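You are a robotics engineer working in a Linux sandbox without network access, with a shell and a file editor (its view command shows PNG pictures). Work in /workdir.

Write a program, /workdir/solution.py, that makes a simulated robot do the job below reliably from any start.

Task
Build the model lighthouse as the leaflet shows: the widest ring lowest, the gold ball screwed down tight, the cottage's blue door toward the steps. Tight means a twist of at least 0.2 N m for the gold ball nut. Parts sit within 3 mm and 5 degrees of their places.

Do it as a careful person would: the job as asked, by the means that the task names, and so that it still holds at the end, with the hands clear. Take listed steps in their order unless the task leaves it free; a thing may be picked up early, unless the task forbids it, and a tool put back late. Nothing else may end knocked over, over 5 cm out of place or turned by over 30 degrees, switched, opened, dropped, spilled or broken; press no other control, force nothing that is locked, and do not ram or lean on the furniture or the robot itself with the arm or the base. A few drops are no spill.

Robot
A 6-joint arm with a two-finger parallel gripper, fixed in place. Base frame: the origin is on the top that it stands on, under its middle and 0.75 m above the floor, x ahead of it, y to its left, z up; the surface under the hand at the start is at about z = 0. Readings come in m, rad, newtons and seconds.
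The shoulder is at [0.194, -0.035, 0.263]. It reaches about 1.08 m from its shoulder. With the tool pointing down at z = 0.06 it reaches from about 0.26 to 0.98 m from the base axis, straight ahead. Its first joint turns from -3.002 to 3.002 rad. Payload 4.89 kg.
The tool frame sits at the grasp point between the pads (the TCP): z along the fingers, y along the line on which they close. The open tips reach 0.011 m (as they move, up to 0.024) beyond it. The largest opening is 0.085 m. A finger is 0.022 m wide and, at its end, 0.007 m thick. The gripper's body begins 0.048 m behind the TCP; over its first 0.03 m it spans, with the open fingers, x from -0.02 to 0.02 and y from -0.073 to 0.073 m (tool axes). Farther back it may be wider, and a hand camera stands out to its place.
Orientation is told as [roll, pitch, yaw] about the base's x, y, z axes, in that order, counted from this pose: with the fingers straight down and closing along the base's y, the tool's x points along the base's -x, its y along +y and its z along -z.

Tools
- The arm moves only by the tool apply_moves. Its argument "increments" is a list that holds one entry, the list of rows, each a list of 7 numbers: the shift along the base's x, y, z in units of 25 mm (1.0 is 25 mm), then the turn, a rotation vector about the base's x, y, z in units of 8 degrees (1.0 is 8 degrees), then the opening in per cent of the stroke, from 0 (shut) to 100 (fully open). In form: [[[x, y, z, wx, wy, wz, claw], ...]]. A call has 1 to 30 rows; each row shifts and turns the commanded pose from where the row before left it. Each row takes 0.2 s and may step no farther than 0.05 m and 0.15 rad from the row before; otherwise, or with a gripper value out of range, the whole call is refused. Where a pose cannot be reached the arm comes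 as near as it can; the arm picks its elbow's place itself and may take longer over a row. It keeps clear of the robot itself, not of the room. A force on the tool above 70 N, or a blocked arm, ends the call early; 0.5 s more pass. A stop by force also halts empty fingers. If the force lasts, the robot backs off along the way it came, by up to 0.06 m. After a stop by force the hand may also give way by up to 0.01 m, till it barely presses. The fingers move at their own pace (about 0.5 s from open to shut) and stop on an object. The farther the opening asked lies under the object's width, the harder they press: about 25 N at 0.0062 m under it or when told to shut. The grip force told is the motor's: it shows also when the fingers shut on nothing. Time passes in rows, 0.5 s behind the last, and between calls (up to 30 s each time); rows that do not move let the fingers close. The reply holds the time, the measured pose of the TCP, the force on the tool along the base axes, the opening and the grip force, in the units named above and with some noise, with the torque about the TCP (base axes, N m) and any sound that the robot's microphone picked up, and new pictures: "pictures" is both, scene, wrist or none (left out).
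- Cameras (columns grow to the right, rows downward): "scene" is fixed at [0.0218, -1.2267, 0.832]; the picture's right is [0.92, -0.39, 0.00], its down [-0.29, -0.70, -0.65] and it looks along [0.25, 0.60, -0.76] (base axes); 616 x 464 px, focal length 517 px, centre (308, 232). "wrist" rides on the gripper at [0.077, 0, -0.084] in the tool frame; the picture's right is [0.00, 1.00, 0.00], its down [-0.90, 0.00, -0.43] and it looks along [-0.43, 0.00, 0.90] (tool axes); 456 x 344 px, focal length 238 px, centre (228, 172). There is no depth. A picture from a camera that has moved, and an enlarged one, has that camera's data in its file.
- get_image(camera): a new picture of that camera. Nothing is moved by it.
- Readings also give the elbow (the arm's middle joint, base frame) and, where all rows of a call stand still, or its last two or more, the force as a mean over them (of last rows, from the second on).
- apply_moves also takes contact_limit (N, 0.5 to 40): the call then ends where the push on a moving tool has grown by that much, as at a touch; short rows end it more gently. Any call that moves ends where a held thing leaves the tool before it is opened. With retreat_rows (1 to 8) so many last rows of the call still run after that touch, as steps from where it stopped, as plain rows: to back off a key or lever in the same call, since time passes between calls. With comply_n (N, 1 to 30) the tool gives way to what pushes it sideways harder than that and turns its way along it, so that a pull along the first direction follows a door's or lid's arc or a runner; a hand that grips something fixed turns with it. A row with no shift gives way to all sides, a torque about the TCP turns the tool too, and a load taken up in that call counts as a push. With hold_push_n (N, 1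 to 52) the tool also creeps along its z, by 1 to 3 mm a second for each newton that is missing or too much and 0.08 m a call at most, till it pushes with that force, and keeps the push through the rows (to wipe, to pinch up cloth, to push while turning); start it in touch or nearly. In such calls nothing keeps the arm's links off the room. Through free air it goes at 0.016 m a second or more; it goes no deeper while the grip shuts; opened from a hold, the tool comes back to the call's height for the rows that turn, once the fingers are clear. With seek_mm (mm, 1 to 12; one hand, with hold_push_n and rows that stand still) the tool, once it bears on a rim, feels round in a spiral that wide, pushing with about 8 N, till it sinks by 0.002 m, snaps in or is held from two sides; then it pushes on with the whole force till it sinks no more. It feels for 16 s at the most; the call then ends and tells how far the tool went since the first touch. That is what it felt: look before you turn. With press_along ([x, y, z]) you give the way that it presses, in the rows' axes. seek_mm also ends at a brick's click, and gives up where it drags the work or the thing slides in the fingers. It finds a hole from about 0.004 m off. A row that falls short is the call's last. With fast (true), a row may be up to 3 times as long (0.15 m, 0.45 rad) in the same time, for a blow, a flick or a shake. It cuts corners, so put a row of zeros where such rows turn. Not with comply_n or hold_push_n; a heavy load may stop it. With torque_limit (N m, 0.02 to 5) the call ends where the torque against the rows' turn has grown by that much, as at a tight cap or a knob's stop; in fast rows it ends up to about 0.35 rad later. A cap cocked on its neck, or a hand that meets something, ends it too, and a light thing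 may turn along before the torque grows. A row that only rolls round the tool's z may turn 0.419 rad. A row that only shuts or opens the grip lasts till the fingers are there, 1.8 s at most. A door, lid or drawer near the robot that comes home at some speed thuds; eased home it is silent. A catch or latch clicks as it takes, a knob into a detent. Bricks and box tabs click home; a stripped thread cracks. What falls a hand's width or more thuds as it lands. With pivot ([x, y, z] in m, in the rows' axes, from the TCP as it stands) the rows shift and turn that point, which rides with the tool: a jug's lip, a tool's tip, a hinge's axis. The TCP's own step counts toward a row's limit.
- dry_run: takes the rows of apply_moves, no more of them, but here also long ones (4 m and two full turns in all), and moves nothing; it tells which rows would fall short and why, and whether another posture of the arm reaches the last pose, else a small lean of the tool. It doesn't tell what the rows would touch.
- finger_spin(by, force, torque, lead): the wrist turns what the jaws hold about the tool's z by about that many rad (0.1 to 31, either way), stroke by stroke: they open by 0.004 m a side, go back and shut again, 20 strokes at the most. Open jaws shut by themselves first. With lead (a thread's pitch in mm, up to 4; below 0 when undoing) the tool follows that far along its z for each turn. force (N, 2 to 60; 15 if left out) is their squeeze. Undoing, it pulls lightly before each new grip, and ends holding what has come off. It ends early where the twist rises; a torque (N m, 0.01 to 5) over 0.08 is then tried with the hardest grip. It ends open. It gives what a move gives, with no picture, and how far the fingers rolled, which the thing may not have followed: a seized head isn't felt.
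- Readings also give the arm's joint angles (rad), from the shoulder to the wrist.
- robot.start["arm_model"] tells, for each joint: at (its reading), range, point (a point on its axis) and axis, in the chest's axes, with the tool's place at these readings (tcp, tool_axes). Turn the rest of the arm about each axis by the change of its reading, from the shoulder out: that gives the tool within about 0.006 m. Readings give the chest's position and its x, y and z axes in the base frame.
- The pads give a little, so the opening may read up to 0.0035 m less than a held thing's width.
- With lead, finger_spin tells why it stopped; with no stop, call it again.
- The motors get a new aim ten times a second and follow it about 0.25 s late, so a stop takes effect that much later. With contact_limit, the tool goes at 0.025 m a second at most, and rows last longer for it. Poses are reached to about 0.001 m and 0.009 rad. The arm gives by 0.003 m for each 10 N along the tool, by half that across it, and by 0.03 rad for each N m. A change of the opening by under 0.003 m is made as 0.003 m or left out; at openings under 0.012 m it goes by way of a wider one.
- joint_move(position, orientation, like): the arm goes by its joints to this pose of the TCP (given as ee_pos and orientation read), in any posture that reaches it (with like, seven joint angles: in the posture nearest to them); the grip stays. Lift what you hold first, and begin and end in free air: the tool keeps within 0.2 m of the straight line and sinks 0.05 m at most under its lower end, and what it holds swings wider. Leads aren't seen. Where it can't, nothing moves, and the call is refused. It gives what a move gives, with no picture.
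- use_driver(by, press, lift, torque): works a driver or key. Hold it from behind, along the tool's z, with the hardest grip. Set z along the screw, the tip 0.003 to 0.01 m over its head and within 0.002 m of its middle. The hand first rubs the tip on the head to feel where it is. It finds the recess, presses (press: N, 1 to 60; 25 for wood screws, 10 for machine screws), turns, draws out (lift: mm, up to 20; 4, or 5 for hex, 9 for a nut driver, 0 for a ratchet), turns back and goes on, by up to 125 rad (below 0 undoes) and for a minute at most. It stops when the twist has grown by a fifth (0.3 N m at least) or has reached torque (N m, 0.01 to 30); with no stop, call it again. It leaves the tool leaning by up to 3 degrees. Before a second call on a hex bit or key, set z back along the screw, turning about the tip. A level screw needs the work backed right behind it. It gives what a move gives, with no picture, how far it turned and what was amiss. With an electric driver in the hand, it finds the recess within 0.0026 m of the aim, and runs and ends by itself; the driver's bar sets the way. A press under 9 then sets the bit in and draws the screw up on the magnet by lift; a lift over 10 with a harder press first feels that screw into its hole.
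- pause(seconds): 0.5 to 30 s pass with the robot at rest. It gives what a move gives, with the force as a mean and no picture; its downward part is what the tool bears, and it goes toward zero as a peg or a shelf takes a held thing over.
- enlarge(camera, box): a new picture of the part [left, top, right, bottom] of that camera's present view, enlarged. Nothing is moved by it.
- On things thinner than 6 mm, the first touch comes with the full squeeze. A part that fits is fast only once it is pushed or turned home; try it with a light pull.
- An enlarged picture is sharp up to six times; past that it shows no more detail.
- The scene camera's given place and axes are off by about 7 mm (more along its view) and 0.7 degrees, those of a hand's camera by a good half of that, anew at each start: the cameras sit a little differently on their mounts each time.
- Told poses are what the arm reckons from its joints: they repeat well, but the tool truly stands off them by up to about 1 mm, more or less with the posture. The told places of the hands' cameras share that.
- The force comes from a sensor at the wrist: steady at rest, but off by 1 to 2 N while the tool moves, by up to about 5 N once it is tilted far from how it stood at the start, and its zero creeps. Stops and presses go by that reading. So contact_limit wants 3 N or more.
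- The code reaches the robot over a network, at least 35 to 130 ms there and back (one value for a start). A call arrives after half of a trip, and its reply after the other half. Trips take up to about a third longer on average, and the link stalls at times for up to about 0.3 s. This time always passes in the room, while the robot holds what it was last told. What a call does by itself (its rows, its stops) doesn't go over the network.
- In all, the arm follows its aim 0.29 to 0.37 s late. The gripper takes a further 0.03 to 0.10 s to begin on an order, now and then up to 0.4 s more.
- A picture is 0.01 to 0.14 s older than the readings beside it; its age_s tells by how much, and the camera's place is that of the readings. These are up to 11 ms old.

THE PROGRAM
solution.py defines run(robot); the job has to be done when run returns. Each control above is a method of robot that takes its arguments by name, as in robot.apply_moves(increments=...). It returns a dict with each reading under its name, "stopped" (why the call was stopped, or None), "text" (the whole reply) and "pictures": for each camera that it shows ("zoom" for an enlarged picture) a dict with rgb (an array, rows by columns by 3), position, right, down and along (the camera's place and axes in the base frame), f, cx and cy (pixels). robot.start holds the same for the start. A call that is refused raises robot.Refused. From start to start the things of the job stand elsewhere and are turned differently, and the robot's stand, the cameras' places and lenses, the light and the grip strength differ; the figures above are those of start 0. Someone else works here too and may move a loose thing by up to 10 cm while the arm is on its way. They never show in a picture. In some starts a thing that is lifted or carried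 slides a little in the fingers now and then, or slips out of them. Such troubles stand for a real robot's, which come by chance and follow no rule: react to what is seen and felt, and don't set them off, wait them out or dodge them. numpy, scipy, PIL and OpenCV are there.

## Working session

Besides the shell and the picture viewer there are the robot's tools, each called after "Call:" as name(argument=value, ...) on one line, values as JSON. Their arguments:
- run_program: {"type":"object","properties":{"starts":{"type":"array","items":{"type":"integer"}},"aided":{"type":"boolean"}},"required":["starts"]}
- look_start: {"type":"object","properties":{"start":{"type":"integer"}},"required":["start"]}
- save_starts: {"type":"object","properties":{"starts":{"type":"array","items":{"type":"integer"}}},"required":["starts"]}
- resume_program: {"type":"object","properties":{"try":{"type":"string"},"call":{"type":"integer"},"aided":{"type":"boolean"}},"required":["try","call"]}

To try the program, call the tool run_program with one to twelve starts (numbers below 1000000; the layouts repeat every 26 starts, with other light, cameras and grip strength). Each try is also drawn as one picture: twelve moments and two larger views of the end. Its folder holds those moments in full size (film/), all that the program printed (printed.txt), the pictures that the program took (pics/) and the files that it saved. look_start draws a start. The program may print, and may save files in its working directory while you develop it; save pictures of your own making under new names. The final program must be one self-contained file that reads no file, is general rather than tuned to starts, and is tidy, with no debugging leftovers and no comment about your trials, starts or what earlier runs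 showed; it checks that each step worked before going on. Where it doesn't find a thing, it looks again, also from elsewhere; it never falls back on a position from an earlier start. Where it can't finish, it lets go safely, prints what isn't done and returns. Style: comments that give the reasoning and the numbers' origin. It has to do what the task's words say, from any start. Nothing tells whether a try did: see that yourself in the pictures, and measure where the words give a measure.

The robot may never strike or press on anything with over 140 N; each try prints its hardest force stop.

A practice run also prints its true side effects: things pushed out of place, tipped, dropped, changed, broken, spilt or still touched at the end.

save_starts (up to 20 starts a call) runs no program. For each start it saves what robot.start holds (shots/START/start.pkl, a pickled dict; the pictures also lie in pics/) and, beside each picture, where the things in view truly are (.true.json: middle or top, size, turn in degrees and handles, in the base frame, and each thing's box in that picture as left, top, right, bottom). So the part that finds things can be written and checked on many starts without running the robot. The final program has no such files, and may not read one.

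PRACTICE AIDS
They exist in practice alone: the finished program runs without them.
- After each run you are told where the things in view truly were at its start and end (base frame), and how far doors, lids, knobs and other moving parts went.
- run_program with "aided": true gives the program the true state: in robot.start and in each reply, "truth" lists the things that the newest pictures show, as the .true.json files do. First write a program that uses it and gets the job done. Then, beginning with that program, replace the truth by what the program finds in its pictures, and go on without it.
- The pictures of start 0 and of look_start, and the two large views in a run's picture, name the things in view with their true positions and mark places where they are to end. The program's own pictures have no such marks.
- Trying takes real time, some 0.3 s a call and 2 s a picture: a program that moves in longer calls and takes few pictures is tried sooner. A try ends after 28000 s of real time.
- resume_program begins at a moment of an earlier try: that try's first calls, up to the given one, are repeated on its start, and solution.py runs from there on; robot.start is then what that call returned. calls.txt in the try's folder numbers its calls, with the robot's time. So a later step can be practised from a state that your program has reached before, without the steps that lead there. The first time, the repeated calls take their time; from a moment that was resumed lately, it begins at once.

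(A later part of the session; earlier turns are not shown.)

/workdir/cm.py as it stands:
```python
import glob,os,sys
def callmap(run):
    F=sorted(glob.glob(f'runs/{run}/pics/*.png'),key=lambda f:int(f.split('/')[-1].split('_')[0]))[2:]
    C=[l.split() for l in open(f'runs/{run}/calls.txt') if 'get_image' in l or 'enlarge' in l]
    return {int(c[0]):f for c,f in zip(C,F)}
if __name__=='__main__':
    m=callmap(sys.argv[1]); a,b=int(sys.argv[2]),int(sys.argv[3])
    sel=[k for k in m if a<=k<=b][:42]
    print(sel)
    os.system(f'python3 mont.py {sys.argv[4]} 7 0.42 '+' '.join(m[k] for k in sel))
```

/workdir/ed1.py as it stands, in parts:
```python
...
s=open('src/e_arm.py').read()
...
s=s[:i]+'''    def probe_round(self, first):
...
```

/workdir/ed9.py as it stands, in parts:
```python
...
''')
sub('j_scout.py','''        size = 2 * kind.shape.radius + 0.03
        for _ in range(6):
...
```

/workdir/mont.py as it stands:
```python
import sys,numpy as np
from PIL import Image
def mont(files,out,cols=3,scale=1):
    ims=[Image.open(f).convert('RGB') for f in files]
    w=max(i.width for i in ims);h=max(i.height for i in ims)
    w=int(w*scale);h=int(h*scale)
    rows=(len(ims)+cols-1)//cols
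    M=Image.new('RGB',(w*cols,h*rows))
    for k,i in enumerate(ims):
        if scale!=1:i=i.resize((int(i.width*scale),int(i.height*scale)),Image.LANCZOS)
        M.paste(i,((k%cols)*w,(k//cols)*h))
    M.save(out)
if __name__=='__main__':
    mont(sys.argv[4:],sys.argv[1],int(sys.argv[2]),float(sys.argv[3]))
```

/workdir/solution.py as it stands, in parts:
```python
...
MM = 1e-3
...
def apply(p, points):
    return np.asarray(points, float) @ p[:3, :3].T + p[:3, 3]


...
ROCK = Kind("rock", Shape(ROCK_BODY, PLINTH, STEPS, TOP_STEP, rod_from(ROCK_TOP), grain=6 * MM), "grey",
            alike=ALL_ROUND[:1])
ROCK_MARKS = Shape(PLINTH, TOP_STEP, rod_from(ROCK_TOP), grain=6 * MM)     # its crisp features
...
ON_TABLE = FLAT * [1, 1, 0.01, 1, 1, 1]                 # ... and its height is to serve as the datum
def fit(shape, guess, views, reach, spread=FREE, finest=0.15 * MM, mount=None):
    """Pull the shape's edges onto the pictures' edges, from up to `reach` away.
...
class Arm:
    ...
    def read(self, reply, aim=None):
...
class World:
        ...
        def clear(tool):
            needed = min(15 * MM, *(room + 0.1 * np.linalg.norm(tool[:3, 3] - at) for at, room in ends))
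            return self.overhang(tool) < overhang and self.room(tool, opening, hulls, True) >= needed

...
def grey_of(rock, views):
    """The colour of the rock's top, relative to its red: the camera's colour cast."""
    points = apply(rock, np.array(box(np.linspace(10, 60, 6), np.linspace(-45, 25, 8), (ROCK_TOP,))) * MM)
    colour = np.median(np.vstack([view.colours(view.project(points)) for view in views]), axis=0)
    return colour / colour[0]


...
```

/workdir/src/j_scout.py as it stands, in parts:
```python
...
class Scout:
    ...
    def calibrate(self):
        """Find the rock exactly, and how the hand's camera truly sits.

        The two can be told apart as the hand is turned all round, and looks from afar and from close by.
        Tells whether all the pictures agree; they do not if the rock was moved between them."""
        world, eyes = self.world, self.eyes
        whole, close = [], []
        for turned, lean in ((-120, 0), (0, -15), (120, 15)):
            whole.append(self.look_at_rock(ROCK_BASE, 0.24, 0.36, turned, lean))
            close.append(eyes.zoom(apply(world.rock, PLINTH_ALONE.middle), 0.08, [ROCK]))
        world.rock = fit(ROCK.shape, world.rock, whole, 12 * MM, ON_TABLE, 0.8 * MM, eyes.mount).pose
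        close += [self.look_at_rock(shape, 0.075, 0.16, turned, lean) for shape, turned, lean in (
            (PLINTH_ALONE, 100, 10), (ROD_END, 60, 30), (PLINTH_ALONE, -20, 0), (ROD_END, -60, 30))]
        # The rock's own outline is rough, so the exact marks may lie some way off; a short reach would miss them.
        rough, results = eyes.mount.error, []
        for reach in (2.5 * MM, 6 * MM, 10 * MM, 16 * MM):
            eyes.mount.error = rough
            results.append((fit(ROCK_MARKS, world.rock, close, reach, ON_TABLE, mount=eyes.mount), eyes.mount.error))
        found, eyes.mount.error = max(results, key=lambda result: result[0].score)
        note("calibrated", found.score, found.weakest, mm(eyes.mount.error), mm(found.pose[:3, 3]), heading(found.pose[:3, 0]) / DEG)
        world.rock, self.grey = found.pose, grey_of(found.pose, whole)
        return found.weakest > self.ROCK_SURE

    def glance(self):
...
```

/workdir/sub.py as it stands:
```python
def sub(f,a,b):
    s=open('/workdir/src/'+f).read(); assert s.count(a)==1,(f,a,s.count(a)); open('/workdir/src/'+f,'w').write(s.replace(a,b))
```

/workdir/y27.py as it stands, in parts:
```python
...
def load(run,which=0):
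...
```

```bash
cd /workdir && python3 - <<'E'
from sub import sub
sub('j_scout.py','''        world.rock = fit(ROCK.shape, world.rock, whole, 12 * MM, ON_TABLE, 0.8 * MM, eyes.mount).pose
        close +=''','''        self.fit_with_mount(ROCK.shape, whole, [12 * MM], 0.8 * MM)
        close +=''')
sub('j_scout.py','''        rough, results = eyes.mount.error, []
        for reach in (2.5 * MM, 6 * MM, 10 * MM, 16 * MM):
            eyes.mount.error = rough
            results.append((fit(ROCK_MARKS, world.rock, close, reach, ON_TABLE, mount=eyes.mount), eyes.mount.error))
        found, eyes.mount.error = max(results, key=lambda result: result[0].score)
''','''        found = self.fit_with_mount(ROCK_MARKS, close, np.array([2.5, 6, 10, 16]) * MM, 0.15 * MM)
''')
sub('j_scout.py','''        world.rock, self.grey = found.pose, grey_of(found.pose, whole)
        return found.weakest > self.ROCK_SURE
''','''        self.grey = grey_of(world.rock, whole)
        return found.weakest > self.ROCK_SURE

    def fit_with_mount(self, shape, views, reaches, finest):
        """Fit the rock and the camera's seat together, and put both on record. Returns the fit.

        From a single guess that may settle on the wrong edges, so seats 8 mm apart (twice
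        the usual error) are tried as well."""
        mount, results = self.eyes.mount, []
        starts = [(mount.error, reach) for reach in reaches]
        starts += [(np.r_[shift, 0, 0, 0] * MM, max(reaches)) for shift in itertools.product((-8, 0, 8), repeat=3)]
        for error, reach in starts:
            mount.error = error
            results.append((fit(shape, self.world.rock, views, reach, ON_TABLE, finest, mount), mount.error))
        found, mount.error = max(results, key=lambda result: result[0].score)
        self.world.rock = found.pose
        return found
''')
E
python3 final.py; cat > y28.py <<'E'
from y27 import *
import solution,types
runs=sorted((r.split('/')[1] for p in ('031','038','039','040','044','048') for r in glob.glob(f'runs/{p}_*')),reverse=True)
log=[]; _fit=solution.fit
def spy(*a,**k):
    f=_fit(*a,**k); log.append(f.score); return f
solution.fit=spy
for run in runs[int(sys.argv[1])::2]:
    m,rock0,whole,close=load(run); n=int(run[-4:]); t0=time.time()
    T={t['name']:t for f in glob.glob(f'shots/{n%26}/pics/*.true.json') for t in json.load(open(f))['things']}['grey model rock']
    S=types.SimpleNamespace(eyes=types.SimpleNamespace(mount=m),world=types.SimpleNamespace(rock=rock0))
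    log.clear(); a=Scout.fit_with_mount(S,ROCK.shape,whole,[12*MM],0.8*MM); rough=m.error; na=sum(s>a.score-0.03 for s in log)
    log.clear(); b=Scout.fit_with_mount(S,ROCK_MARKS,close,np.array([2.5,6,10,16])*MM,0.15*MM); nb=sum(s>b.score-0.05 for s in log)
    print(n,'%.2f %d %.2f %.2f %d %.1f %.1f %.1f %.0f'%(a.score,na,b.score,b.weakest,nb,1e3*np.linalg.norm(rough[:3]-m.error[:3]),1e3*np.linalg.norm(m.error[:3]),1e3*np.linalg.norm(apply(b.pose,ROCK.shape.middle)[:2]-T['centre'][:2]),time.time()-t0),flush=True)
E
export OMP_NUM_THREADS=1; (python3 y28.py 0 > v/a0.txt 2>&1 &  python3 y28.py 1 > v/a1.txt 2>&1; wait); cat v/a0.txt v/a1.txt | python3 -c "
import numpy as np,sys
np.set_printoptions(suppress=True,linewidth=150)
a=np.loadtxt(sys.stdin); print(len(a),'start rough n fine weakest n rough-fine |mount| rockerr secs'); print('min',a.min(0)); print('med',np.median(a,0)); print('max',a.max(0)); print(a[np.argsort(a[:,5])[:4]]); print(a[np.argsort(a[:,4])[:3]]); print(a[a[:,0]==1064])"
```

```text
unused in edges {'eye'}
unused in skin {'step'}
unused attrs set()
unused globals [] []
2440 lines; long: []
Still running in the background as job /tmp/bash_jobs.1000/65c32ac7277d (pid 11143).
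```

```bash
tail -14 /tmp/bash_jobs.1000/65c32ac7277d/stdout; cat /tmp/bash_jobs.1000/65c32ac7277d/stderr | tail -3
```

```text
unused globals [] []
2440 lines; long: []
72 start rough n fine weakest n rough-fine |mount| rockerr secs
min [1000.      0.07    6.      0.06    0.      9.      0.5     0.9     0.1    13.  ]
med [1035.5     0.64   27.      0.72    0.62   30.      3.55    5.1     1.4    24.  ]
max [1071.      0.69   28.      0.79    0.71   31.     37.6    30.2    31.6    29.  ]
[[1002.      0.07    6.      0.12    0.06    9.     37.6    30.2    31.6    25.  ]
 [1040.      0.25   26.      0.22    0.04   14.      6.4    11.5     2.7    24.  ]
 [1014.      0.59   13.      0.73    0.63   20.      3.     12.5     1.4    24.  ]
 [1011.      0.62   16.      0.79    0.7    22.      2.7     8.3     1.     26.  ]]
[[1007.      0.1    28.      0.06    0.     31.     19.9    17.5     9.7    26.  ]
 [1000.      0.22   27.      0.18    0.     23.      2.6     9.2     9.8    25.  ]
 [1023.      0.09   23.      0.07    0.02   31.     14.7    13.5    15.3    25.  ]]
[[1064.      0.66    8.      0.76    0.62   25.      3.7    10.8     1.6    20.  ]]
```

```bash
cd /workdir && python3 - <<'E'
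import numpy as np,glob
from cm import callmap
np.set_printoptions(suppress=True,linewidth=150)
a=np.vstack([np.loadtxt(f'v/a{i}.txt') for i in (0,1)])
again=[]
for r in a:
    run=[x for p in ('031','038','039','040','044','048') for x in glob.glob(f'runs/{p}_start{int(r[0])}')][0].split('/')[1]
    M=callmap(run); s=''.join('w' if 'wrist' in M[k] else 'z' for k in sorted(M)); n=s.index('z')
    again.append(s[n+10:n+14]=='wwww')
    if r[4]<0.35 or again[-1]: print(int(r[0]),r[3],r[4],'recalibrated in the run:',again[-1])
b=a[a[:,4]>=0.28]; print(len(b),b.min(0),b.max(0))
E
```

```text
1064 0.76 0.62 recalibrated in the run: True
1023 0.07 0.02 recalibrated in the run: True
1007 0.06 0.0 recalibrated in the run: True
1040 0.22 0.04 recalibrated in the run: True
1008 0.73 0.66 recalibrated in the run: True
1002 0.12 0.06 recalibrated in the run: True
1000 0.18 0.0 recalibrated in the run: True
67 [1001.      0.56    8.      0.6     0.44   20.      0.5     0.9     0.1    13.  ] [1071.      0.69   28.      0.79    0.71   31.      7.4    12.5     3.4    29.  ]
```

```bash
cd /workdir && python3 final.py; cp solution.py final_v7.py; wc -l solution.py; python3 -c "import ast;ast.parse(open('solution.py').read())"; diff <(cat final_v6.py) solution.py | head -80
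```

```text
unused in edges {'eye'}
unused in skin {'step'}
unused attrs set()
unused globals [] []
2440 lines; long: []
2439 solution.py
1881c1881
<         world.rock = fit(ROCK.shape, world.rock, whole, 12 * MM, ON_TABLE, 0.8 * MM, eyes.mount).pose
---
>         self.fit_with_mount(ROCK.shape, whole, [12 * MM], 0.8 * MM)
1885,1890c1885,1886
<         rough, results = eyes.mount.error, []
<         for reach in (2.5 * MM, 6 * MM, 10 * MM, 16 * MM):
<             eyes.mount.error = rough
<             results.append((fit(ROCK_MARKS, world.rock, close, reach, ON_TABLE, mount=eyes.mount), eyes.mount.error))
<         found, eyes.mount.error = max(results, key=lambda result: result[0].score)
<         world.rock, self.grey = found.pose, grey_of(found.pose, whole)
---
>         found = self.fit_with_mount(ROCK_MARKS, close, np.array([2.5, 6, 10, 16]) * MM, 0.15 * MM)
>         self.grey = grey_of(world.rock, whole)
1891a1888,1902
> 
>     def fit_with_mount(self, shape, views, reaches, finest):
>         """Fit the rock and the camera's seat together, and put both on record. Returns the fit.
> 
>         From a single guess that may settle on the wrong edges, so seats 8 mm apart (twice
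>         the usual error) are tried as well."""
>         mount, results = self.eyes.mount, []
>         starts = [(mount.error, reach) for reach in reaches]
>         starts += [(np.r_[shift, 0, 0, 0] * MM, max(reaches)) for shift in itertools.product((-8, 0, 8), repeat=3)]
>         for error, reach in starts:
>             mount.error = error
>             results.append((fit(shape, self.world.rock, views, reach, ON_TABLE, finest, mount), mount.error))
>         found, mount.error = max(results, key=lambda result: result[0].score)
>         self.world.rock = found.pose
>         return found
```

Call:
run_program(starts=[1072,1073,1074,1075,1076,1077,1078,1079,1080,1081,1082,1083])

```text
start 1072: the program ran to its end; ended at 1313 s after 463 calls; force stops 0; side effects: none; picture: runs/049_start1072/film.png
truly, at the start (base frame, m): grey model rock middle [0.186, -0.595, 0.112], turned -103.0 degrees; widest white tower ring middle [0.424, -0.224, 0.021], turned -7.0 degrees; wide red tower ring middle [0.174, -0.372, 0.019], turned -130.0 degrees; middle white tower ring middle [0.385, -0.314, 0.021], turned -90.0 degrees; narrow red tower ring middle [0.3, -0.226, 0.021], turned -90.0 degrees; narrowest white tower ring middle [0.228, -0.225, 0.021], turned -45.0 degrees; gallery middle [0.3, -0.314, 0.016], turned -90.0 degrees; yellow lens middle [0.245, -0.835, 0.02], turned 8.0 degrees; lantern glass middle [0.24, -0.894, 0.024], turned -80.0 degrees; round red roof middle [0.295, -0.815, 0.019], turned -90.0 degrees; white cottage middle [0.418, -0.812, 0.023], turned -174.0 degrees; cottage roof middle [0.385, -0.902, 0.025], turned 0.0 degrees; gold ball nut middle [0.302, -0.867, 0.02], turned 179.0 degrees; lighthouse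 ring board middle [0.3, -0.27, 0.004], turned -90.0 degrees; mosquito heater switch middle [0.51, -0.51, 0.025], turned to -7.0 degrees (shut -7.0, open 7.0); mosquito mat heater middle [0.558, -0.52, 0.028], turned -90.0 degrees
truly, at the end (base frame, m): grey model rock middle [0.187, -0.593, 0.112], turned -103.0 degrees; widest white tower ring middle [0.214, -0.554, 0.037], turned -108.0 degrees; wide red tower ring middle [0.214, -0.554, 0.063], turned -111.0 degrees; middle white tower ring middle [0.213, -0.554, 0.089], turned -119.0 degrees; narrow red tower ring middle [0.213, -0.554, 0.115], turned -106.0 degrees; narrowest white tower ring middle [0.213, -0.554, 0.141], turned -48.0 degrees; gallery middle [0.214, -0.554, 0.162], turned -111.0 degrees; lantern glass middle [0.214, -0.555, 0.175], turned -74.0 degrees; round red roof middle [0.213, -0.553, 0.201], turned -90.0 degrees; white cottage middle [0.192, -0.645, 0.039], turned -103.0 degrees; cottage roof middle [0.192, -0.645, 0.065], turned 76.0 degrees; gold ball nut middle [0.213, -0.554, 0.223], turned 168.0 degrees
truly, parts that move: mosquito heater switch turns from -7 (shut) to 7 (open) degrees: -7 at the start, -7 to -7 on the way, -7 at the end; desk fan speed dial turns from 0 (shut) to 120 (open) degrees: 0 at the start, 0 to 0 on the way, 0 at the end
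The lighthouse is built, and its gold ball tightened to 0.35 N m.

start 1073: the program ran to its end; ended at 1419 s after 524 calls; force stops 0; side effects: none; picture: runs/049_start1073/film.png
truly, at the start (base frame, m): grey model rock middle [0.55, -0.298, 0.112], turned -82.0 degrees; widest white tower ring middle [0.444, 0.124, 0.02], turned 130.0 degrees; wide red tower ring middle [0.409, -0.105, 0.021], turned -45.0 degrees; middle white tower ring middle [0.525, 0.059, 0.021], turned -25.0 degrees; narrow red tower ring middle [0.407, 0.017, 0.021], turned -45.0 degrees; narrowest white tower ring middle [0.347, -0.043, 0.021], turned -45.0 degrees; gallery middle [0.509, -0.069, 0.016], turned -48.0 degrees; yellow lens middle [0.676, -0.467, 0.009], turned 113.0 degrees; lantern glass middle [0.789, -0.519, 0.024], turned 154.0 degrees; round red roof middle [0.804, -0.369, 0.019], turned -143.0 degrees; white cottage middle [0.874, -0.326, 0.023], turned 48.0 degrees; cottage roof middle [0.926, -0.375, 0.025], turned -93.0 degrees; gold ball nut middle [0.875, -0.457, 0.02], turned -42.0 degrees; lighthouse ring board middle [0.438, -0.014, 0.004], turned -45.0 degrees; mosquito heater switch middle [0.757, -0.035, 0.025], turned to -7.0 degrees (shut -7.0, open 7.0); mosquito mat heater middle [0.797, -0.009, 0.028], turned -45.0 degrees
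truly, at the end (base frame, m): grey model rock middle [0.55, -0.296, 0.112], turned -82.0 degrees; widest white tower ring middle [0.561, -0.25, 0.037], turned 168.0 degrees; wide red tower ring middle [0.561, -0.25, 0.063], turned -80.0 degrees; middle white tower ring middle [0.562, -0.249, 0.089], turned -54.0 degrees; narrow red tower ring middle [0.561, -0.25, 0.115], turned -68.0 degrees; gallery middle [0.561, -0.25, 0.162], turned -61.0 degrees; lantern glass middle [0.562, -0.251, 0.175], turned 166.0 degrees; round red roof middle [0.561, -0.25, 0.201], turned -140.0 degrees; white cottage middle [0.574, -0.342, 0.039], turned -82.0 degrees; cottage roof middle [0.575, -0.342, 0.065], turned -82.0 degrees; gold ball nut middle [0.561, -0.25, 0.223], turned -95.0 degrees
truly, parts that move: mosquito heater switch turns from -7 (shut) to 7 (open) degrees: -7 at the start, -7 to -7 on the way, -7 at the end
Trouble with the narrow red ring: it slipped out of the fingers.
The lighthouse is built, and its gold ball tightened to 0.35 N m.

start 1074: the program ran to its end; ended at 1290 s after 471 calls; force stops 0; side effects: none; picture: runs/049_start1074/film.png
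truly, at the start (base frame, m): grey model rock middle [0.096, -0.641, 0.112], turned -30.0 degrees; widest white tower ring middle [0.299, -0.223, 0.021], turned -150.0 degrees; wide red tower ring middle [0.098, -0.405, 0.021], turned 134.0 degrees; middle white tower ring middle [0.294, -0.385, 0.021], turned 7.0 degrees; narrow red tower ring middle [0.191, -0.271, 0.021], turned -85.0 degrees; narrowest white tower ring middle [0.12, -0.287, 0.021], turned 163.0 degrees; gallery middle [0.199, -0.358, 0.016], turned -85.0 degrees; yellow lens middle [0.216, -0.815, 0.02], turned 169.0 degrees; lantern glass middle [0.097, -0.882, 0.024], turned 172.0 degrees; round red roof middle [0.17, -0.927, 0.019], turned -97.0 degrees; white cottage middle [0.272, -0.826, 0.023], turned 149.0 degrees; cottage roof middle [0.271, -0.927, 0.025], turned 5.0 degrees; gold ball nut middle [0.067, -0.823, 0.02], turned 111.0 degrees; lighthouse ring board middle [0.195, -0.314, 0.004], turned -85.0 degrees; mosquito heater switch middle [0.41, -0.56, 0.025], turned to -7.0 degrees (shut -7.0, open 7.0); mosquito mat heater middle [0.458, -0.57, 0.028], turned -90.0 degrees
truly, at the end (base frame, m): grey model rock middle [0.095, -0.639, 0.112], turned -30.0 degrees; widest white tower ring middle [0.065, -0.603, 0.037], turned 73.0 degrees; wide red tower ring middle [0.065, -0.602, 0.063], turned 158.0 degrees; middle white tower ring middle [0.065, -0.602, 0.089], turned -25.0 degrees; narrow red tower ring middle [0.065, -0.602, 0.115], turned -94.0 degrees; narrowest white tower ring middle [0.065, -0.603, 0.141], turned 151.0 degrees; gallery middle [0.065, -0.603, 0.162], turned -106.0 degrees; yellow lens middle [0.065, -0.602, 0.175], turned 158.0 degrees; lantern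 glass middle [0.065, -0.603, 0.175], turned 169.0 degrees; round red roof middle [0.065, -0.602, 0.201], turned -111.0 degrees; white cottage middle [0.147, -0.65, 0.039], turned -30.0 degrees; cottage roof middle [0.146, -0.65, 0.065], turned -30.0 degrees; gold ball nut middle [0.065, -0.602, 0.223], turned 99.0 degrees; lighthouse ring board middle [0.195, -0.314, 0.004], turned -85.0 degrees; mosquito mat heater plug middle [0.588, -0.4, 0.15], turned -90.0 degrees
truly, parts that move: mosquito heater switch turns from -7 (shut) to 7 (open) degrees: -7 at the start, -7 to -7 on the way, -7 at the end; desk fan vanes turns from 0 (shut) to 180 (open) degrees: 0 at the start, 0 to 0 on the way, 0 at the end; desk fan speed dial turns from 0 (shut) to 120 (open) degrees: 0 at the start, 0 to 0 on the way, 0 at the end
The lighthouse is built, and its gold ball tightened to 0.35 N m.

start 1075: the program ran to its end; ended at 1308 s after 465 calls; force stops 0; side effects: none; picture: runs/049_start1075/film.png
truly, at the start (base frame, m): grey model rock middle [0.231, -0.541, 0.112], turned -14.0 degrees; widest white tower ring middle [0.417, -0.217, 0.021], turned 60.0 degrees; wide red tower ring middle [0.22, -0.372, 0.019], turned -1.0 degrees; middle white tower ring middle [0.385, -0.314, 0.021], turned -90.0 degrees; narrow red tower ring middle [0.3, -0.226, 0.021], turned -90.0 degrees; narrowest white tower ring middle [0.172, -0.241, 0.021], turned -120.0 degrees; gallery middle [0.3, -0.314, 0.016], turned -90.0 degrees; yellow lens middle [0.183, -0.838, 0.02], turned -170.0 degrees; lantern glass middle [0.233, -0.89, 0.024], turned 147.0 degrees; round red roof middle [0.371, -0.838, 0.019], turned 104.0 degrees; white cottage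 middle [0.42, -0.758, 0.02], turned -106.0 degrees; cottage roof middle [0.385, -0.902, 0.025], turned 0.0 degrees; gold ball nut middle [0.182, -0.773, 0.02], turned 34.0 degrees; lighthouse ring board middle [0.3, -0.27, 0.004], turned -90.0 degrees; mosquito mat heater plug middle [0.688, -0.35, 0.15], turned -90.0 degrees; desk fan plug middle [0.688, -0.12, 0.15], turned -90.0 degrees
truly, at the end (base frame, m): grey model rock middle [0.23, -0.54, 0.112], turned -14.0 degrees; widest white tower ring middle [0.191, -0.513, 0.037], turned 32.0 degrees; wide red tower ring middle [0.191, -0.513, 0.063], turned 1.0 degrees; middle white tower ring middle [0.191, -0.512, 0.089], turned -120.0 degrees; narrow red tower ring middle [0.191, -0.513, 0.115], turned -106.0 degrees; gallery middle [0.191, -0.513, 0.162], turned -106.0 degrees; lantern glass middle [0.191, -0.514, 0.175], turned 151.0 degrees; round red roof middle [0.191, -0.513, 0.201], turned 100.0 degrees; white cottage middle [0.282, -0.536, 0.039], turned -14.0 degrees; cottage roof middle [0.282, -0.537, 0.065], turned -14.0 degrees; gold ball nut middle [0.191, -0.513, 0.223], turned 25.0 degrees
truly, parts that move: mosquito heater switch turns from -7 (shut) to 7 (open) degrees: -7 at the start, -7 to -7 on the way, -7 at the end; desk fan speed dial turns from 0 (shut) to 120 (open) degrees: 0 at the start, 0 to 0 on the way, 0 at the end
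The lighthouse is built, and its gold ball tightened to 0.35 N m.

start 1076: the program ran to its end; ended at 1573 s after 524 calls; force stops 0; side effects: none; picture: runs/049_start1076/film.png
truly, at the start (base frame, m): grey model rock middle [0.233, -0.633, 0.112], turned -81.0 degrees; widest white tower ring middle [0.409, -0.254, 0.021], turned 81.0 degrees; wide red tower ring middle [0.166, -0.357, 0.021], turned -115.0 degrees; middle white tower ring middle [0.433, -0.362, 0.019], turned 67.0 degrees; narrow red tower ring middle [0.317, -0.258, 0.021], turned 25.0 degrees; narrowest white tower ring middle [0.16, -0.257, 0.02], turned -147.0 degrees; gallery middle [0.319, -0.365, 0.016], turned -39.0 degrees; yellow lens middle [0.195, -0.791, 0.02], turned 127.0 degrees; lantern glass middle [0.259, -0.815, 0.024], turned 176.0 degrees; round red roof middle [0.32, -0.829, 0.019], turned -173.0 degrees; white cottage middle [0.428, -0.779, 0.021], turned 98.0 degrees; cottage roof middle [0.417, -0.883, 0.025], turned 24.0 degrees; gold ball nut middle [0.322, -0.887, 0.02], turned -135.0 degrees
truly, at the end (base frame, m): grey model rock middle [0.233, -0.63, 0.112], turned -81.0 degrees; widest white tower ring middle [0.243, -0.584, 0.037], turned 7.0 degrees; wide red tower ring middle [0.243, -0.583, 0.063], turned -107.0 degrees; middle white tower ring middle [0.243, -0.584, 0.089], turned 30.0 degrees; narrow red tower ring middle [0.243, -0.584, 0.115], turned 4.0 degrees; narrowest white tower ring middle [0.243, -0.584, 0.141], turned -153.0 degrees; gallery middle [0.243, -0.584, 0.162], turned -50.0 degrees; lantern glass middle [0.242, -0.585, 0.175], turned -173.0 degrees; round red roof middle [0.243, -0.584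, 0.201], turned -167.0 degrees; white cottage middle [0.259, -0.677, 0.039], turned -81.0 degrees; cottage roof middle [0.259, -0.677, 0.065], turned -81.0 degrees; gold ball nut middle [0.243, -0.584, 0.223], turned -134.0 degrees; lighthouse ring board middle [0.295, -0.295, 0.004], turned -91.0 degrees
truly, parts that move: mosquito heater switch turns from -7 (shut) to 7 (open) degrees: -7 at the start, -7 to -7 on the way, -7 at the end; desk fan speed dial turns from 0 (shut) to 120 (open) degrees: 0 at the start, 0 to 0 on the way, 0 at the end
The lighthouse is built, and its gold ball tightened to 0.35 N m.

start 1077: the program ran to its end; ended at 1741 s after 566 calls; force stops 0; side effects: none; picture: runs/049_start1077/film.png
truly, at the start (base frame, m): grey model rock middle [0.242, -0.615, 0.112], turned -106.0 degrees; widest white tower ring middle [0.415, -0.266, 0.021], turned 23.0 degrees; wide red tower ring middle [0.194, -0.419, 0.02], turned -166.0 degrees; middle white tower ring middle [0.406, -0.4, 0.021], turned 59.0 degrees; narrow red tower ring middle [0.292, -0.276, 0.021], turned -89.0 degrees; narrowest white tower ring middle [0.207, -0.278, 0.021], turned -89.0 degrees; gallery middle [0.294, -0.364, 0.016], turned -89.0 degrees; yellow lens middle [0.19, -0.876, 0.02], turned 8.0 degrees; lantern glass middle [0.185, -0.948, 0.024], turned 86.0 degrees; round red roof middle [0.303, -0.889, 0.019], turned 20.0 degrees; white cottage middle [0.429, -0.833, 0.021], turned -49.0 degrees; cottage roof middle [0.419, -0.919, 0.025], turned 104.0 degrees; gold ball nut middle [0.143, -0.768, 0.013], turned 37.0 degrees; lighthouse ring board middle [0.293, -0.32, 0.004], turned -89.0 degrees; mosquito heater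 switch middle [0.51, -0.56, 0.025], turned to -7.0 degrees (shut -7.0, open 7.0)
truly, at the end (base frame, m): grey model rock middle [0.243, -0.613, 0.112], turned -106.0 degrees; widest white tower ring middle [0.271, -0.575, 0.037], turned -3.0 degrees; wide red tower ring middle [0.272, -0.576, 0.063], turned -152.0 degrees; middle white tower ring middle [0.272, -0.576, 0.089], turned 49.0 degrees; narrow red tower ring middle [0.271, -0.576, 0.115], turned -97.0 degrees; narrowest white tower ring middle [0.272, -0.575, 0.141], turned -73.0 degrees; gallery middle [0.272, -0.576, 0.162], turned -91.0 degrees; lantern glass middle [0.272, -0.577, 0.175], turned 92.0 degrees; round red roof middle [0.271, -0.576, 0.201], turned 19.0 degrees; white cottage middle [0.245, -0.666, 0.039], turned -106.0 degrees; cottage roof middle [0.245, -0.667, 0.065], turned -106.0 degrees; gold ball nut middle [0.271, -0.575, 0.223], turned -160.0 degrees; lighthouse ring board middle [0.293, -0.32, 0.004], turned -89.0 degrees
truly, parts that move: mosquito heater switch turns from -7 (shut) to 7 (open) degrees: -7 at the start, -7 to -7 on the way, -7 at the end
The lighthouse is built, and its gold ball tightened to 0.35 N m.

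start 1078: the program ran to its end; ended at 1878 s after 669 calls; force stops 0; side effects: none; picture: runs/049_start1078/film.png
truly, at the start (base frame, m): grey model rock middle [0.094, -0.641, 0.112], turned 134.0 degrees; widest white tower ring middle [0.32, -0.258, 0.021], turned -91.0 degrees; wide red tower ring middle [0.058, -0.352, 0.018], turned -21.0 degrees; middle white tower ring middle [0.341, -0.356, 0.019], turned -140.0 degrees; narrow red tower ring middle [0.2, -0.292, 0.021], turned 3.0 degrees; narrowest white tower ring middle [0.066, -0.273, 0.02], turned -7.0 degrees; gallery middle [0.164, -0.379, 0.016], turned 145.0 degrees; yellow lens middle [0.358, -0.846, 0.009], turned 94.0 degrees; lantern glass middle [0.131, -0.923, 0.024], turned -6.0 degrees; round red roof middle [0.082, -0.83, 0.019], turned -19.0 degrees; white cottage middle [0.285, -0.863, 0.023], turned 0.0 degrees; cottage roof middle [0.285, -0.952, 0.025], turned 0.0 degrees; gold ball nut middle [0.211, -0.89, 0.02], turned -73.0 degrees; lighthouse parts board middle [0.2, -0.91, 0.004], turned -90.0 degrees
truly, at the end (base frame, m): grey model rock middle [0.094, -0.642, 0.112], turned 134.0 degrees; widest white tower ring middle [0.113, -0.686, 0.037], turned -18.0 degrees; wide red tower ring middle [0.113, -0.686, 0.063], turned 70.0 degrees; middle white tower ring middle [0.113, -0.686, 0.089], turned -171.0 degrees; narrow red tower ring middle [0.113, -0.686, 0.115], turned 14.0 degrees; narrowest white tower ring middle [0.113, -0.686, 0.141], turned 101.0 degrees; gallery middle [0.113, -0.686, 0.162], turned 141.0 degrees; lantern glass middle [0.113, -0.687, 0.175], turned 17.0 degrees; round red roof middle [0.113, -0.686,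 0.201], turned -77.0 degrees; white cottage middle [0.048, -0.618, 0.039], turned 134.0 degrees; cottage roof middle [0.047, -0.619, 0.065], turned -46.0 degrees; gold ball nut middle [0.113, -0.686, 0.223], turned -86.0 degrees; lighthouse ring board middle [0.202, -0.319, 0.004], turned -90.0 degrees
truly, parts that move: mosquito heater switch turns from -7 (shut) to 7 (open) degrees: -7 at the start, -7 to -7 on the way, -7 at the end; desk fan vanes turns from 0 (shut) to 180 (open) degrees: 0 at the start, 0 to 0 on the way, 0 at the end; desk fan speed dial turns from 0 (shut) to 120 (open) degrees: 0 at the start, 0 to 0 on the way, 0 at the end
The lighthouse is built, and its gold ball tightened to 0.35 N m.

start 1079: the program ran to its end; ended at 1525 s after 517 calls; force stops 0; side effects: none; picture: runs/049_start1079/film.png
truly, at the start (base frame, m): grey model rock middle [0.583, -0.28, 0.112], turned -147.0 degrees; widest white tower ring middle [0.507, 0.103, 0.021], turned -69.0 degrees; wide red tower ring middle [0.413, -0.122, 0.021], turned -56.0 degrees; middle white tower ring middle [0.557, 0.022, 0.021], turned 163.0 degrees; narrow red tower ring middle [0.452, -0.005, 0.021], turned -65.0 degrees; narrowest white tower ring middle [0.363, -0.049, 0.021], turned -56.0 degrees; gallery middle [0.483, -0.074, 0.016], turned -56.0 degrees; yellow lens middle [0.712, -0.462, 0.02], turned -31.0 degrees; lantern glass middle [0.754, -0.503, 0.024], turned -51.0 degrees; round red roof middle [0.82, -0.403, 0.019], turned -45.0 degrees; white cottage middle [0.877, -0.296, 0.023], turned -167.0 degrees; cottage roof middle [0.945, -0.401, 0.025], turned 45.0 degrees; gold ball nut middle [0.779, -0.556, 0.012], turned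 67.0 degrees
truly, at the end (base frame, m): grey model rock middle [0.583, -0.28, 0.112], turned -147.0 degrees; widest white tower ring middle [0.63, -0.269, 0.037], turned -140.0 degrees; wide red tower ring middle [0.63, -0.269, 0.063], turned -64.0 degrees; middle white tower ring middle [0.63, -0.269, 0.089], turned 133.0 degrees; narrow red tower ring middle [0.63, -0.27, 0.115], turned -91.0 degrees; narrowest white tower ring middle [0.63, -0.27, 0.141], turned -58.0 degrees; gallery middle [0.63, -0.27, 0.162], turned -74.0 degrees; lantern glass middle [0.631, -0.27, 0.175], turned -43.0 degrees; round red roof middle [0.63, -0.27, 0.201], turned -45.0 degrees; white cottage middle [0.551, -0.321, 0.039], turned -148.0 degrees; cottage roof middle [0.551, -0.321, 0.065], turned 32.0 degrees; gold ball nut middle [0.63, -0.27, 0.223], turned 158.0 degrees; lighthouse ring board middle [0.458, -0.038, 0.004], turned -56.0 degrees
truly, parts that move: mosquito heater switch turns from -7 (shut) to 7 (open) degrees: -7 at the start, -7 to -7 on the way, -7 at the end
The lighthouse is built, and its gold ball tightened to 0.35 N m.

start 1080: the program ran to its end; ended at 1340 s after 489 calls; force stops 0; side effects: none; picture: runs/049_start1080/film.png
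truly, at the start (base frame, m): grey model rock middle [0.222, -0.578, 0.112], turned -132.0 degrees; widest white tower ring middle [0.386, -0.217, 0.021], turned -22.0 degrees; wide red tower ring middle [0.196, -0.329, 0.021], turned -93.0 degrees; middle white tower ring middle [0.418, -0.368, 0.019], turned 40.0 degrees; narrow red tower ring middle [0.285, -0.245, 0.021], turned -93.0 degrees; narrowest white tower ring middle [0.2, -0.241, 0.021], turned -93.0 degrees; gallery middle [0.281, -0.333, 0.016], turned -93.0 degrees; yellow lens middle [0.241, -0.773, 0.02], turned -94.0 degrees; lantern glass middle [0.179, -0.846, 0.024], turned 111.0 degrees; round red roof middle [0.295, -0.868, 0.019], turned -88.0 degrees; white cottage middle [0.4, -0.76, 0.021], turned -120.0 degrees; cottage roof middle [0.385, -0.902, 0.025], turned 0.0 degrees; gold ball nut middle [0.387, -0.831, 0.02], turned -120.0 degrees; desk fan vanes middle [0.445, 0.06, 0.265], turned to 0.0 degrees (shut 0.0, open 180.0); desk fan plug middle [0.688, -0.12, 0.15], turned -90.0 degrees; mosquito mat heater plug middle [0.688, -0.35, 0.15], turned -90.0 degrees
truly, at the end (base frame, m): grey model rock middle [0.253, -0.529, 0.112], turned -128.0 degrees; widest white tower ring middle [0.293, -0.504, 0.037], turned 18.0 degrees; wide red tower ring middle [0.294, -0.504, 0.063], turned -108.0 degrees; middle white tower ring middle [0.294, -0.504, 0.089], turned 4.0 degrees; narrow red tower ring middle [0.294, -0.504, 0.115], turned -98.0 degrees; gallery middle [0.294, -0.504, 0.162], turned -104.0 degrees; lantern glass middle [0.295, -0.505, 0.175], turned 125.0 degrees; round red roof middle [0.294, -0.504, 0.201], turned -75.0 degrees; white cottage middle [0.237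, -0.578, 0.039], turned -127.0 degrees; cottage roof middle [0.237, -0.578, 0.065], turned 53.0 degrees; gold ball nut middle [0.294, -0.504, 0.223], turned -129.0 degrees; lighthouse ring board middle [0.283, -0.289, 0.004], turned -93.0 degrees
truly, parts that move: desk fan vanes turns from 0 (shut) to 180 (open) degrees: 0 at the start, 0 to 0 on the way, 0 at the end; mosquito heater switch turns from -7 (shut) to 7 (open) degrees: -7 at the start, -7 to -7 on the way, -7 at the end; desk fan speed dial turns from 0 (shut) to 120 (open) degrees: 0 at the start, 0 to 0 on the way, 0 at the end
The lighthouse is built, and its gold ball tightened to 0.35 N m.

start 1081: the program ran to its end; ended at 1247 s after 451 calls; force stops 0; side effects: none; picture: runs/049_start1081/film.png
truly, at the start (base frame, m): grey model rock middle [0.244, -0.642, 0.112], turned -39.0 degrees; widest white tower ring middle [0.401, -0.228, 0.021], turned 133.0 degrees; wide red tower ring middle [0.168, -0.382, 0.021], turned -133.0 degrees; middle white tower ring middle [0.392, -0.414, 0.019], turned -146.0 degrees; narrow red tower ring middle [0.291, -0.276, 0.021], turned -88.0 degrees; narrowest white tower ring middle [0.206, -0.278, 0.021], turned -88.0 degrees; gallery middle [0.294, -0.364, 0.016], turned -88.0 degrees; yellow lens middle [0.321, -0.906, 0.02], turned 155.0 degrees; lantern glass middle [0.228, -0.902, 0.024], turned -10.0 degrees; round red roof middle [0.287, -0.837, 0.019], turned -90.0 degrees; white cottage middle [0.388, -0.818, 0.023], turned 90.0 degrees; cottage roof middle [0.377, -0.924, 0.025], turned 0.0 degrees; gold ball nut middle [0.171, -0.886, 0.02], turned -160.0 degrees; lighthouse ring board middle [0.293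, -0.32, 0.004], turned -88.0 degrees
truly, at the end (base frame, m): grey model rock middle [0.243, -0.641, 0.112], turned -39.0 degrees; widest white tower ring middle [0.219, -0.6, 0.037], turned 39.0 degrees; wide red tower ring middle [0.219, -0.6, 0.063], turned -98.0 degrees; middle white tower ring middle [0.219, -0.6, 0.089], turned -158.0 degrees; narrow red tower ring middle [0.219, -0.6, 0.115], turned -107.0 degrees; gallery middle [0.219, -0.601, 0.162], turned -99.0 degrees; lantern glass middle [0.219, -0.601, 0.175], turned 0.0 degrees; round red roof middle [0.219, -0.6, 0.201], turned -84.0 degrees; white cottage middle [0.292, -0.659, 0.039], turned -39.0 degrees; cottage roof middle [0.292, -0.659, 0.065], turned -39.0 degrees; gold ball nut middle [0.219, -0.6, 0.223], turned -161.0 degrees
truly, parts that move: mosquito heater switch turns from -7 (shut) to 7 (open) degrees: -7 at the start, -7 to -7 on the way, -7 at the end
The lighthouse is built, and its gold ball tightened to 0.35 N m.

start 1082: the program ran to its end; ended at 1237 s after 450 calls; force stops 0; side effects: none; picture: runs/049_start1082/film.png
truly, at the start (base frame, m): grey model rock middle [0.237, -0.639, 0.112], turned -58.0 degrees; widest white tower ring middle [0.42, -0.242, 0.02], turned 53.0 degrees; wide red tower ring middle [0.157, -0.417, 0.019], turned 100.0 degrees; middle white tower ring middle [0.384, -0.38, 0.021], turned -90.0 degrees; narrow red tower ring middle [0.299, -0.292, 0.021], turned -90.0 degrees; narrowest white tower ring middle [0.198, -0.342, 0.021], turned -131.0 degrees; gallery middle [0.299, -0.38, 0.016], turned -90.0 degrees; yellow lens middle [0.217, -0.821, 0.02], turned -123.0 degrees; lantern glass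 middle [0.239, -0.925, 0.024], turned -94.0 degrees; round red roof middle [0.309, -0.845, 0.019], turned 116.0 degrees; white cottage middle [0.382, -0.841, 0.023], turned 1.0 degrees; cottage roof middle [0.424, -0.914, 0.025], turned 103.0 degrees; gold ball nut middle [0.168, -0.833, 0.02], turned -150.0 degrees; lighthouse ring board middle [0.299, -0.336, 0.004], turned -90.0 degrees; mosquito heater switch middle [0.51, -0.56, 0.025], turned to -7.0 degrees (shut -7.0, open 7.0); mosquito mat heater middle [0.558, -0.57, 0.028], turned -90.0 degrees
truly, at the end (base frame, m): grey model rock middle [0.237, -0.637, 0.112], turned -58.0 degrees; widest white tower ring middle [0.227, -0.591, 0.037], turned -47.0 degrees; wide red tower ring middle [0.228, -0.59, 0.063], turned 132.0 degrees; middle white tower ring middle [0.227, -0.59, 0.089], turned -113.0 degrees; narrow red tower ring middle [0.227, -0.59, 0.115], turned -112.0 degrees; narrowest white tower ring middle [0.228, -0.59, 0.141], turned -135.0 degrees; gallery middle [0.227, -0.591, 0.162], turned -104.0 degrees; lantern glass middle [0.227, -0.591, 0.175], turned -88.0 degrees; round red roof middle [0.227, -0.59, 0.201], turned 116.0 degrees; white cottage middle [0.277, -0.669, 0.039], turned -58.0 degrees; cottage roof middle [0.277, -0.669, 0.065], turned -58.0 degrees; gold ball nut middle [0.227, -0.59, 0.223], turned -155.0 degrees; lighthouse ring board middle [0.299, -0.336, 0.004], turned -90.0 degrees
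truly, parts that move: mosquito heater switch turns from -7 (shut) to 7 (open) degrees: -7 at the start, -7 to -7 on the way, -7 at the end
The lighthouse is built, and its gold ball tightened to 0.35 N m.

start 1083: the program ran to its end; ended at 1512 s after 517 calls; force stops 0; side effects: none; picture: runs/049_start1083/film.png
truly, at the start (base frame, m): grey model rock middle [0.184, -0.577, 0.112], turned 54.0 degrees; widest white tower ring middle [0.385, -0.226, 0.021], turned -90.0 degrees; wide red tower ring middle [0.194, -0.352, 0.021], turned 139.0 degrees; middle white tower ring middle [0.425, -0.328, 0.021], turned 166.0 degrees; narrow red tower ring middle [0.277, -0.244, 0.021], turned 177.0 degrees; narrowest white tower ring middle [0.165, -0.274, 0.02], turned -1.0 degrees; gallery middle [0.3, -0.314, 0.016], turned -90.0 degrees; yellow lens middle [0.196, -0.733, 0.009], turned 26.0 degrees; lantern glass middle [0.252, -0.888, 0.024], turned 109.0 degrees; round red roof middle [0.28, -0.805, 0.019], turned -180.0 degrees; white cottage middle [0.396, -0.811, 0.023], turned -2.0 degrees; cottage roof middle [0.393, -0.9, 0.025], turned -2.0 degrees; gold ball nut middle [0.312, -0.899, 0.02], turned -164.0 degrees; desk fan vanes middle [0.445, 0.06, 0.265], turned to 0.0 degrees (shut 0.0, open 180.0); desk fan plug middle [0.688, -0.12, 0.15], turned -90.0 degrees; lighthouse ring board middle [0.3, -0.27, 0.004], turned -90.0 degrees
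truly, at the end (base frame, m): grey model rock middle [0.181, -0.577, 0.112], turned 53.0 degrees; widest white tower ring middle [0.141, -0.602, 0.037], turned -119.0 degrees; wide red tower ring middle [0.141, -0.603, 0.063], turned 128.0 degrees; middle white tower ring middle [0.141, -0.603, 0.089], turned 126.0 degrees; narrow red tower ring middle [0.141, -0.602, 0.115], turned 159.0 degrees; narrowest white tower ring middle [0.141, -0.602, 0.141], turned -21.0 degrees; gallery middle [0.141, -0.603, 0.162], turned -118.0 degrees; lantern glass middle [0.14, -0.603, 0.175], turned 103.0 degrees; round red roof middle [0.141, -0.602, 0.201], turned 172.0 degrees; white cottage middle [0.198, -0.528, 0.039], turned 53.0 degrees; cottage roof middle [0.198, -0.528, 0.065], turned 52.0 degrees; gold ball nut middle [0.141, -0.602, 0.223], turned 137.0 degrees; lighthouse ring board middle [0.3, -0.27, 0.004], turned -90.0 degrees
truly, parts that move: desk fan vanes turns from 0 (shut) to 180 (open) degrees: 0 at the start, 0 to 0 on the way, 0 at the end; mosquito heater switch turns from -7 (shut) to 7 (open) degrees: -7 at the start, -7 to -7 on the way, -7 at the end; desk fan speed dial turns from 0 (shut) to 120 (open) degrees: 0 at the start, 0 to 0 on the way, 0 at the end
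The lighthouse is built, and its gold ball tightened to 0.35 N m.
```

```bash
cd /workdir; cat cm.py; ls runs/049_start1080 runs/049_start1080/film; ls runs/049_start1080/pics | wc -l; head -50 runs/049_start1080/calls.txt | cut -c1-160
```

```text
import glob,os,sys
def callmap(run):
    F=sorted(glob.glob(f'runs/{run}/pics/*.png'),key=lambda f:int(f.split('/')[-1].split('_')[0]))[2:]
    C=[l.split() for l in open(f'runs/{run}/calls.txt') if 'get_image' in l or 'enlarge' in l]
    return {int(c[0]):f for c,f in zip(C,F)}
if __name__=='__main__':
    m=callmap(sys.argv[1]); a,b=int(sys.argv[2]),int(sys.argv[3])
    sel=[k for k in m if a<=k<=b][:42]
    print(sel)
    os.system(f'python3 mont.py {sys.argv[4]} 7 0.42 '+' '.join(m[k] for k in sel))
runs/049_start1080:
calls.txt
film
film.png
pics
printed.txt
solution.py

runs/049_start1080/film:
00_0s.png
01_40s.png
02_94s.png
03_175s.png
04_229s.png
05_320s.png
06_403s.png
07_504s.png
08_622s.png
09_879s.png
10_1092s.png
11_1340s.png
420
1 1.3 s apply_moves
2 3.2 s apply_moves
3 5.5 s apply_moves
4 5.5 s get_image
5 8.2 s apply_moves
6 8.3 s get_image
7 14.4 s apply_moves
8 14.5 s get_image
9 17.2 s apply_moves
10 17.2 s get_image
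11 32.4 s apply_moves
12 32.4 s enlarge
13 32.5 s enlarge
14 34.6 s apply_moves
15 34.6 s enlarge
16 34.7 s enlarge
17 40.1 s apply_moves
18 40.1 s enlarge
19 40.2 s enlarge
20 51.5 s apply_moves
21 51.6 s enlarge
22 55.2 s apply_moves
23 55.2 s enlarge
24 58.4 s apply_moves
25 58.4 s enlarge
26 61.4 s apply_moves
27 61.4 s enlarge
28 84.8 s apply_moves
29 84.9 s get_image
30 87.6 s apply_moves
31 87.6 s get_image
32 93.9 s apply_moves
33 93.9 s get_image
34 96.7 s apply_moves
35 96.7 s get_image
36 109.6 s apply_moves
37 109.7 s enlarge
38 111.8 s apply_moves
39 111.8 s enlarge
40 116.4 s apply_moves
41 116.5 s enlarge
42 122.3 s apply_moves
43 122.3 s enlarge
44 122.3 s enlarge
45 124.5 s apply_moves
46 124.5 s enlarge
47 124.6 s enlarge
48 129.2 s apply_moves
49 129.2 s enlarge
50 129.3 s enlarge
```

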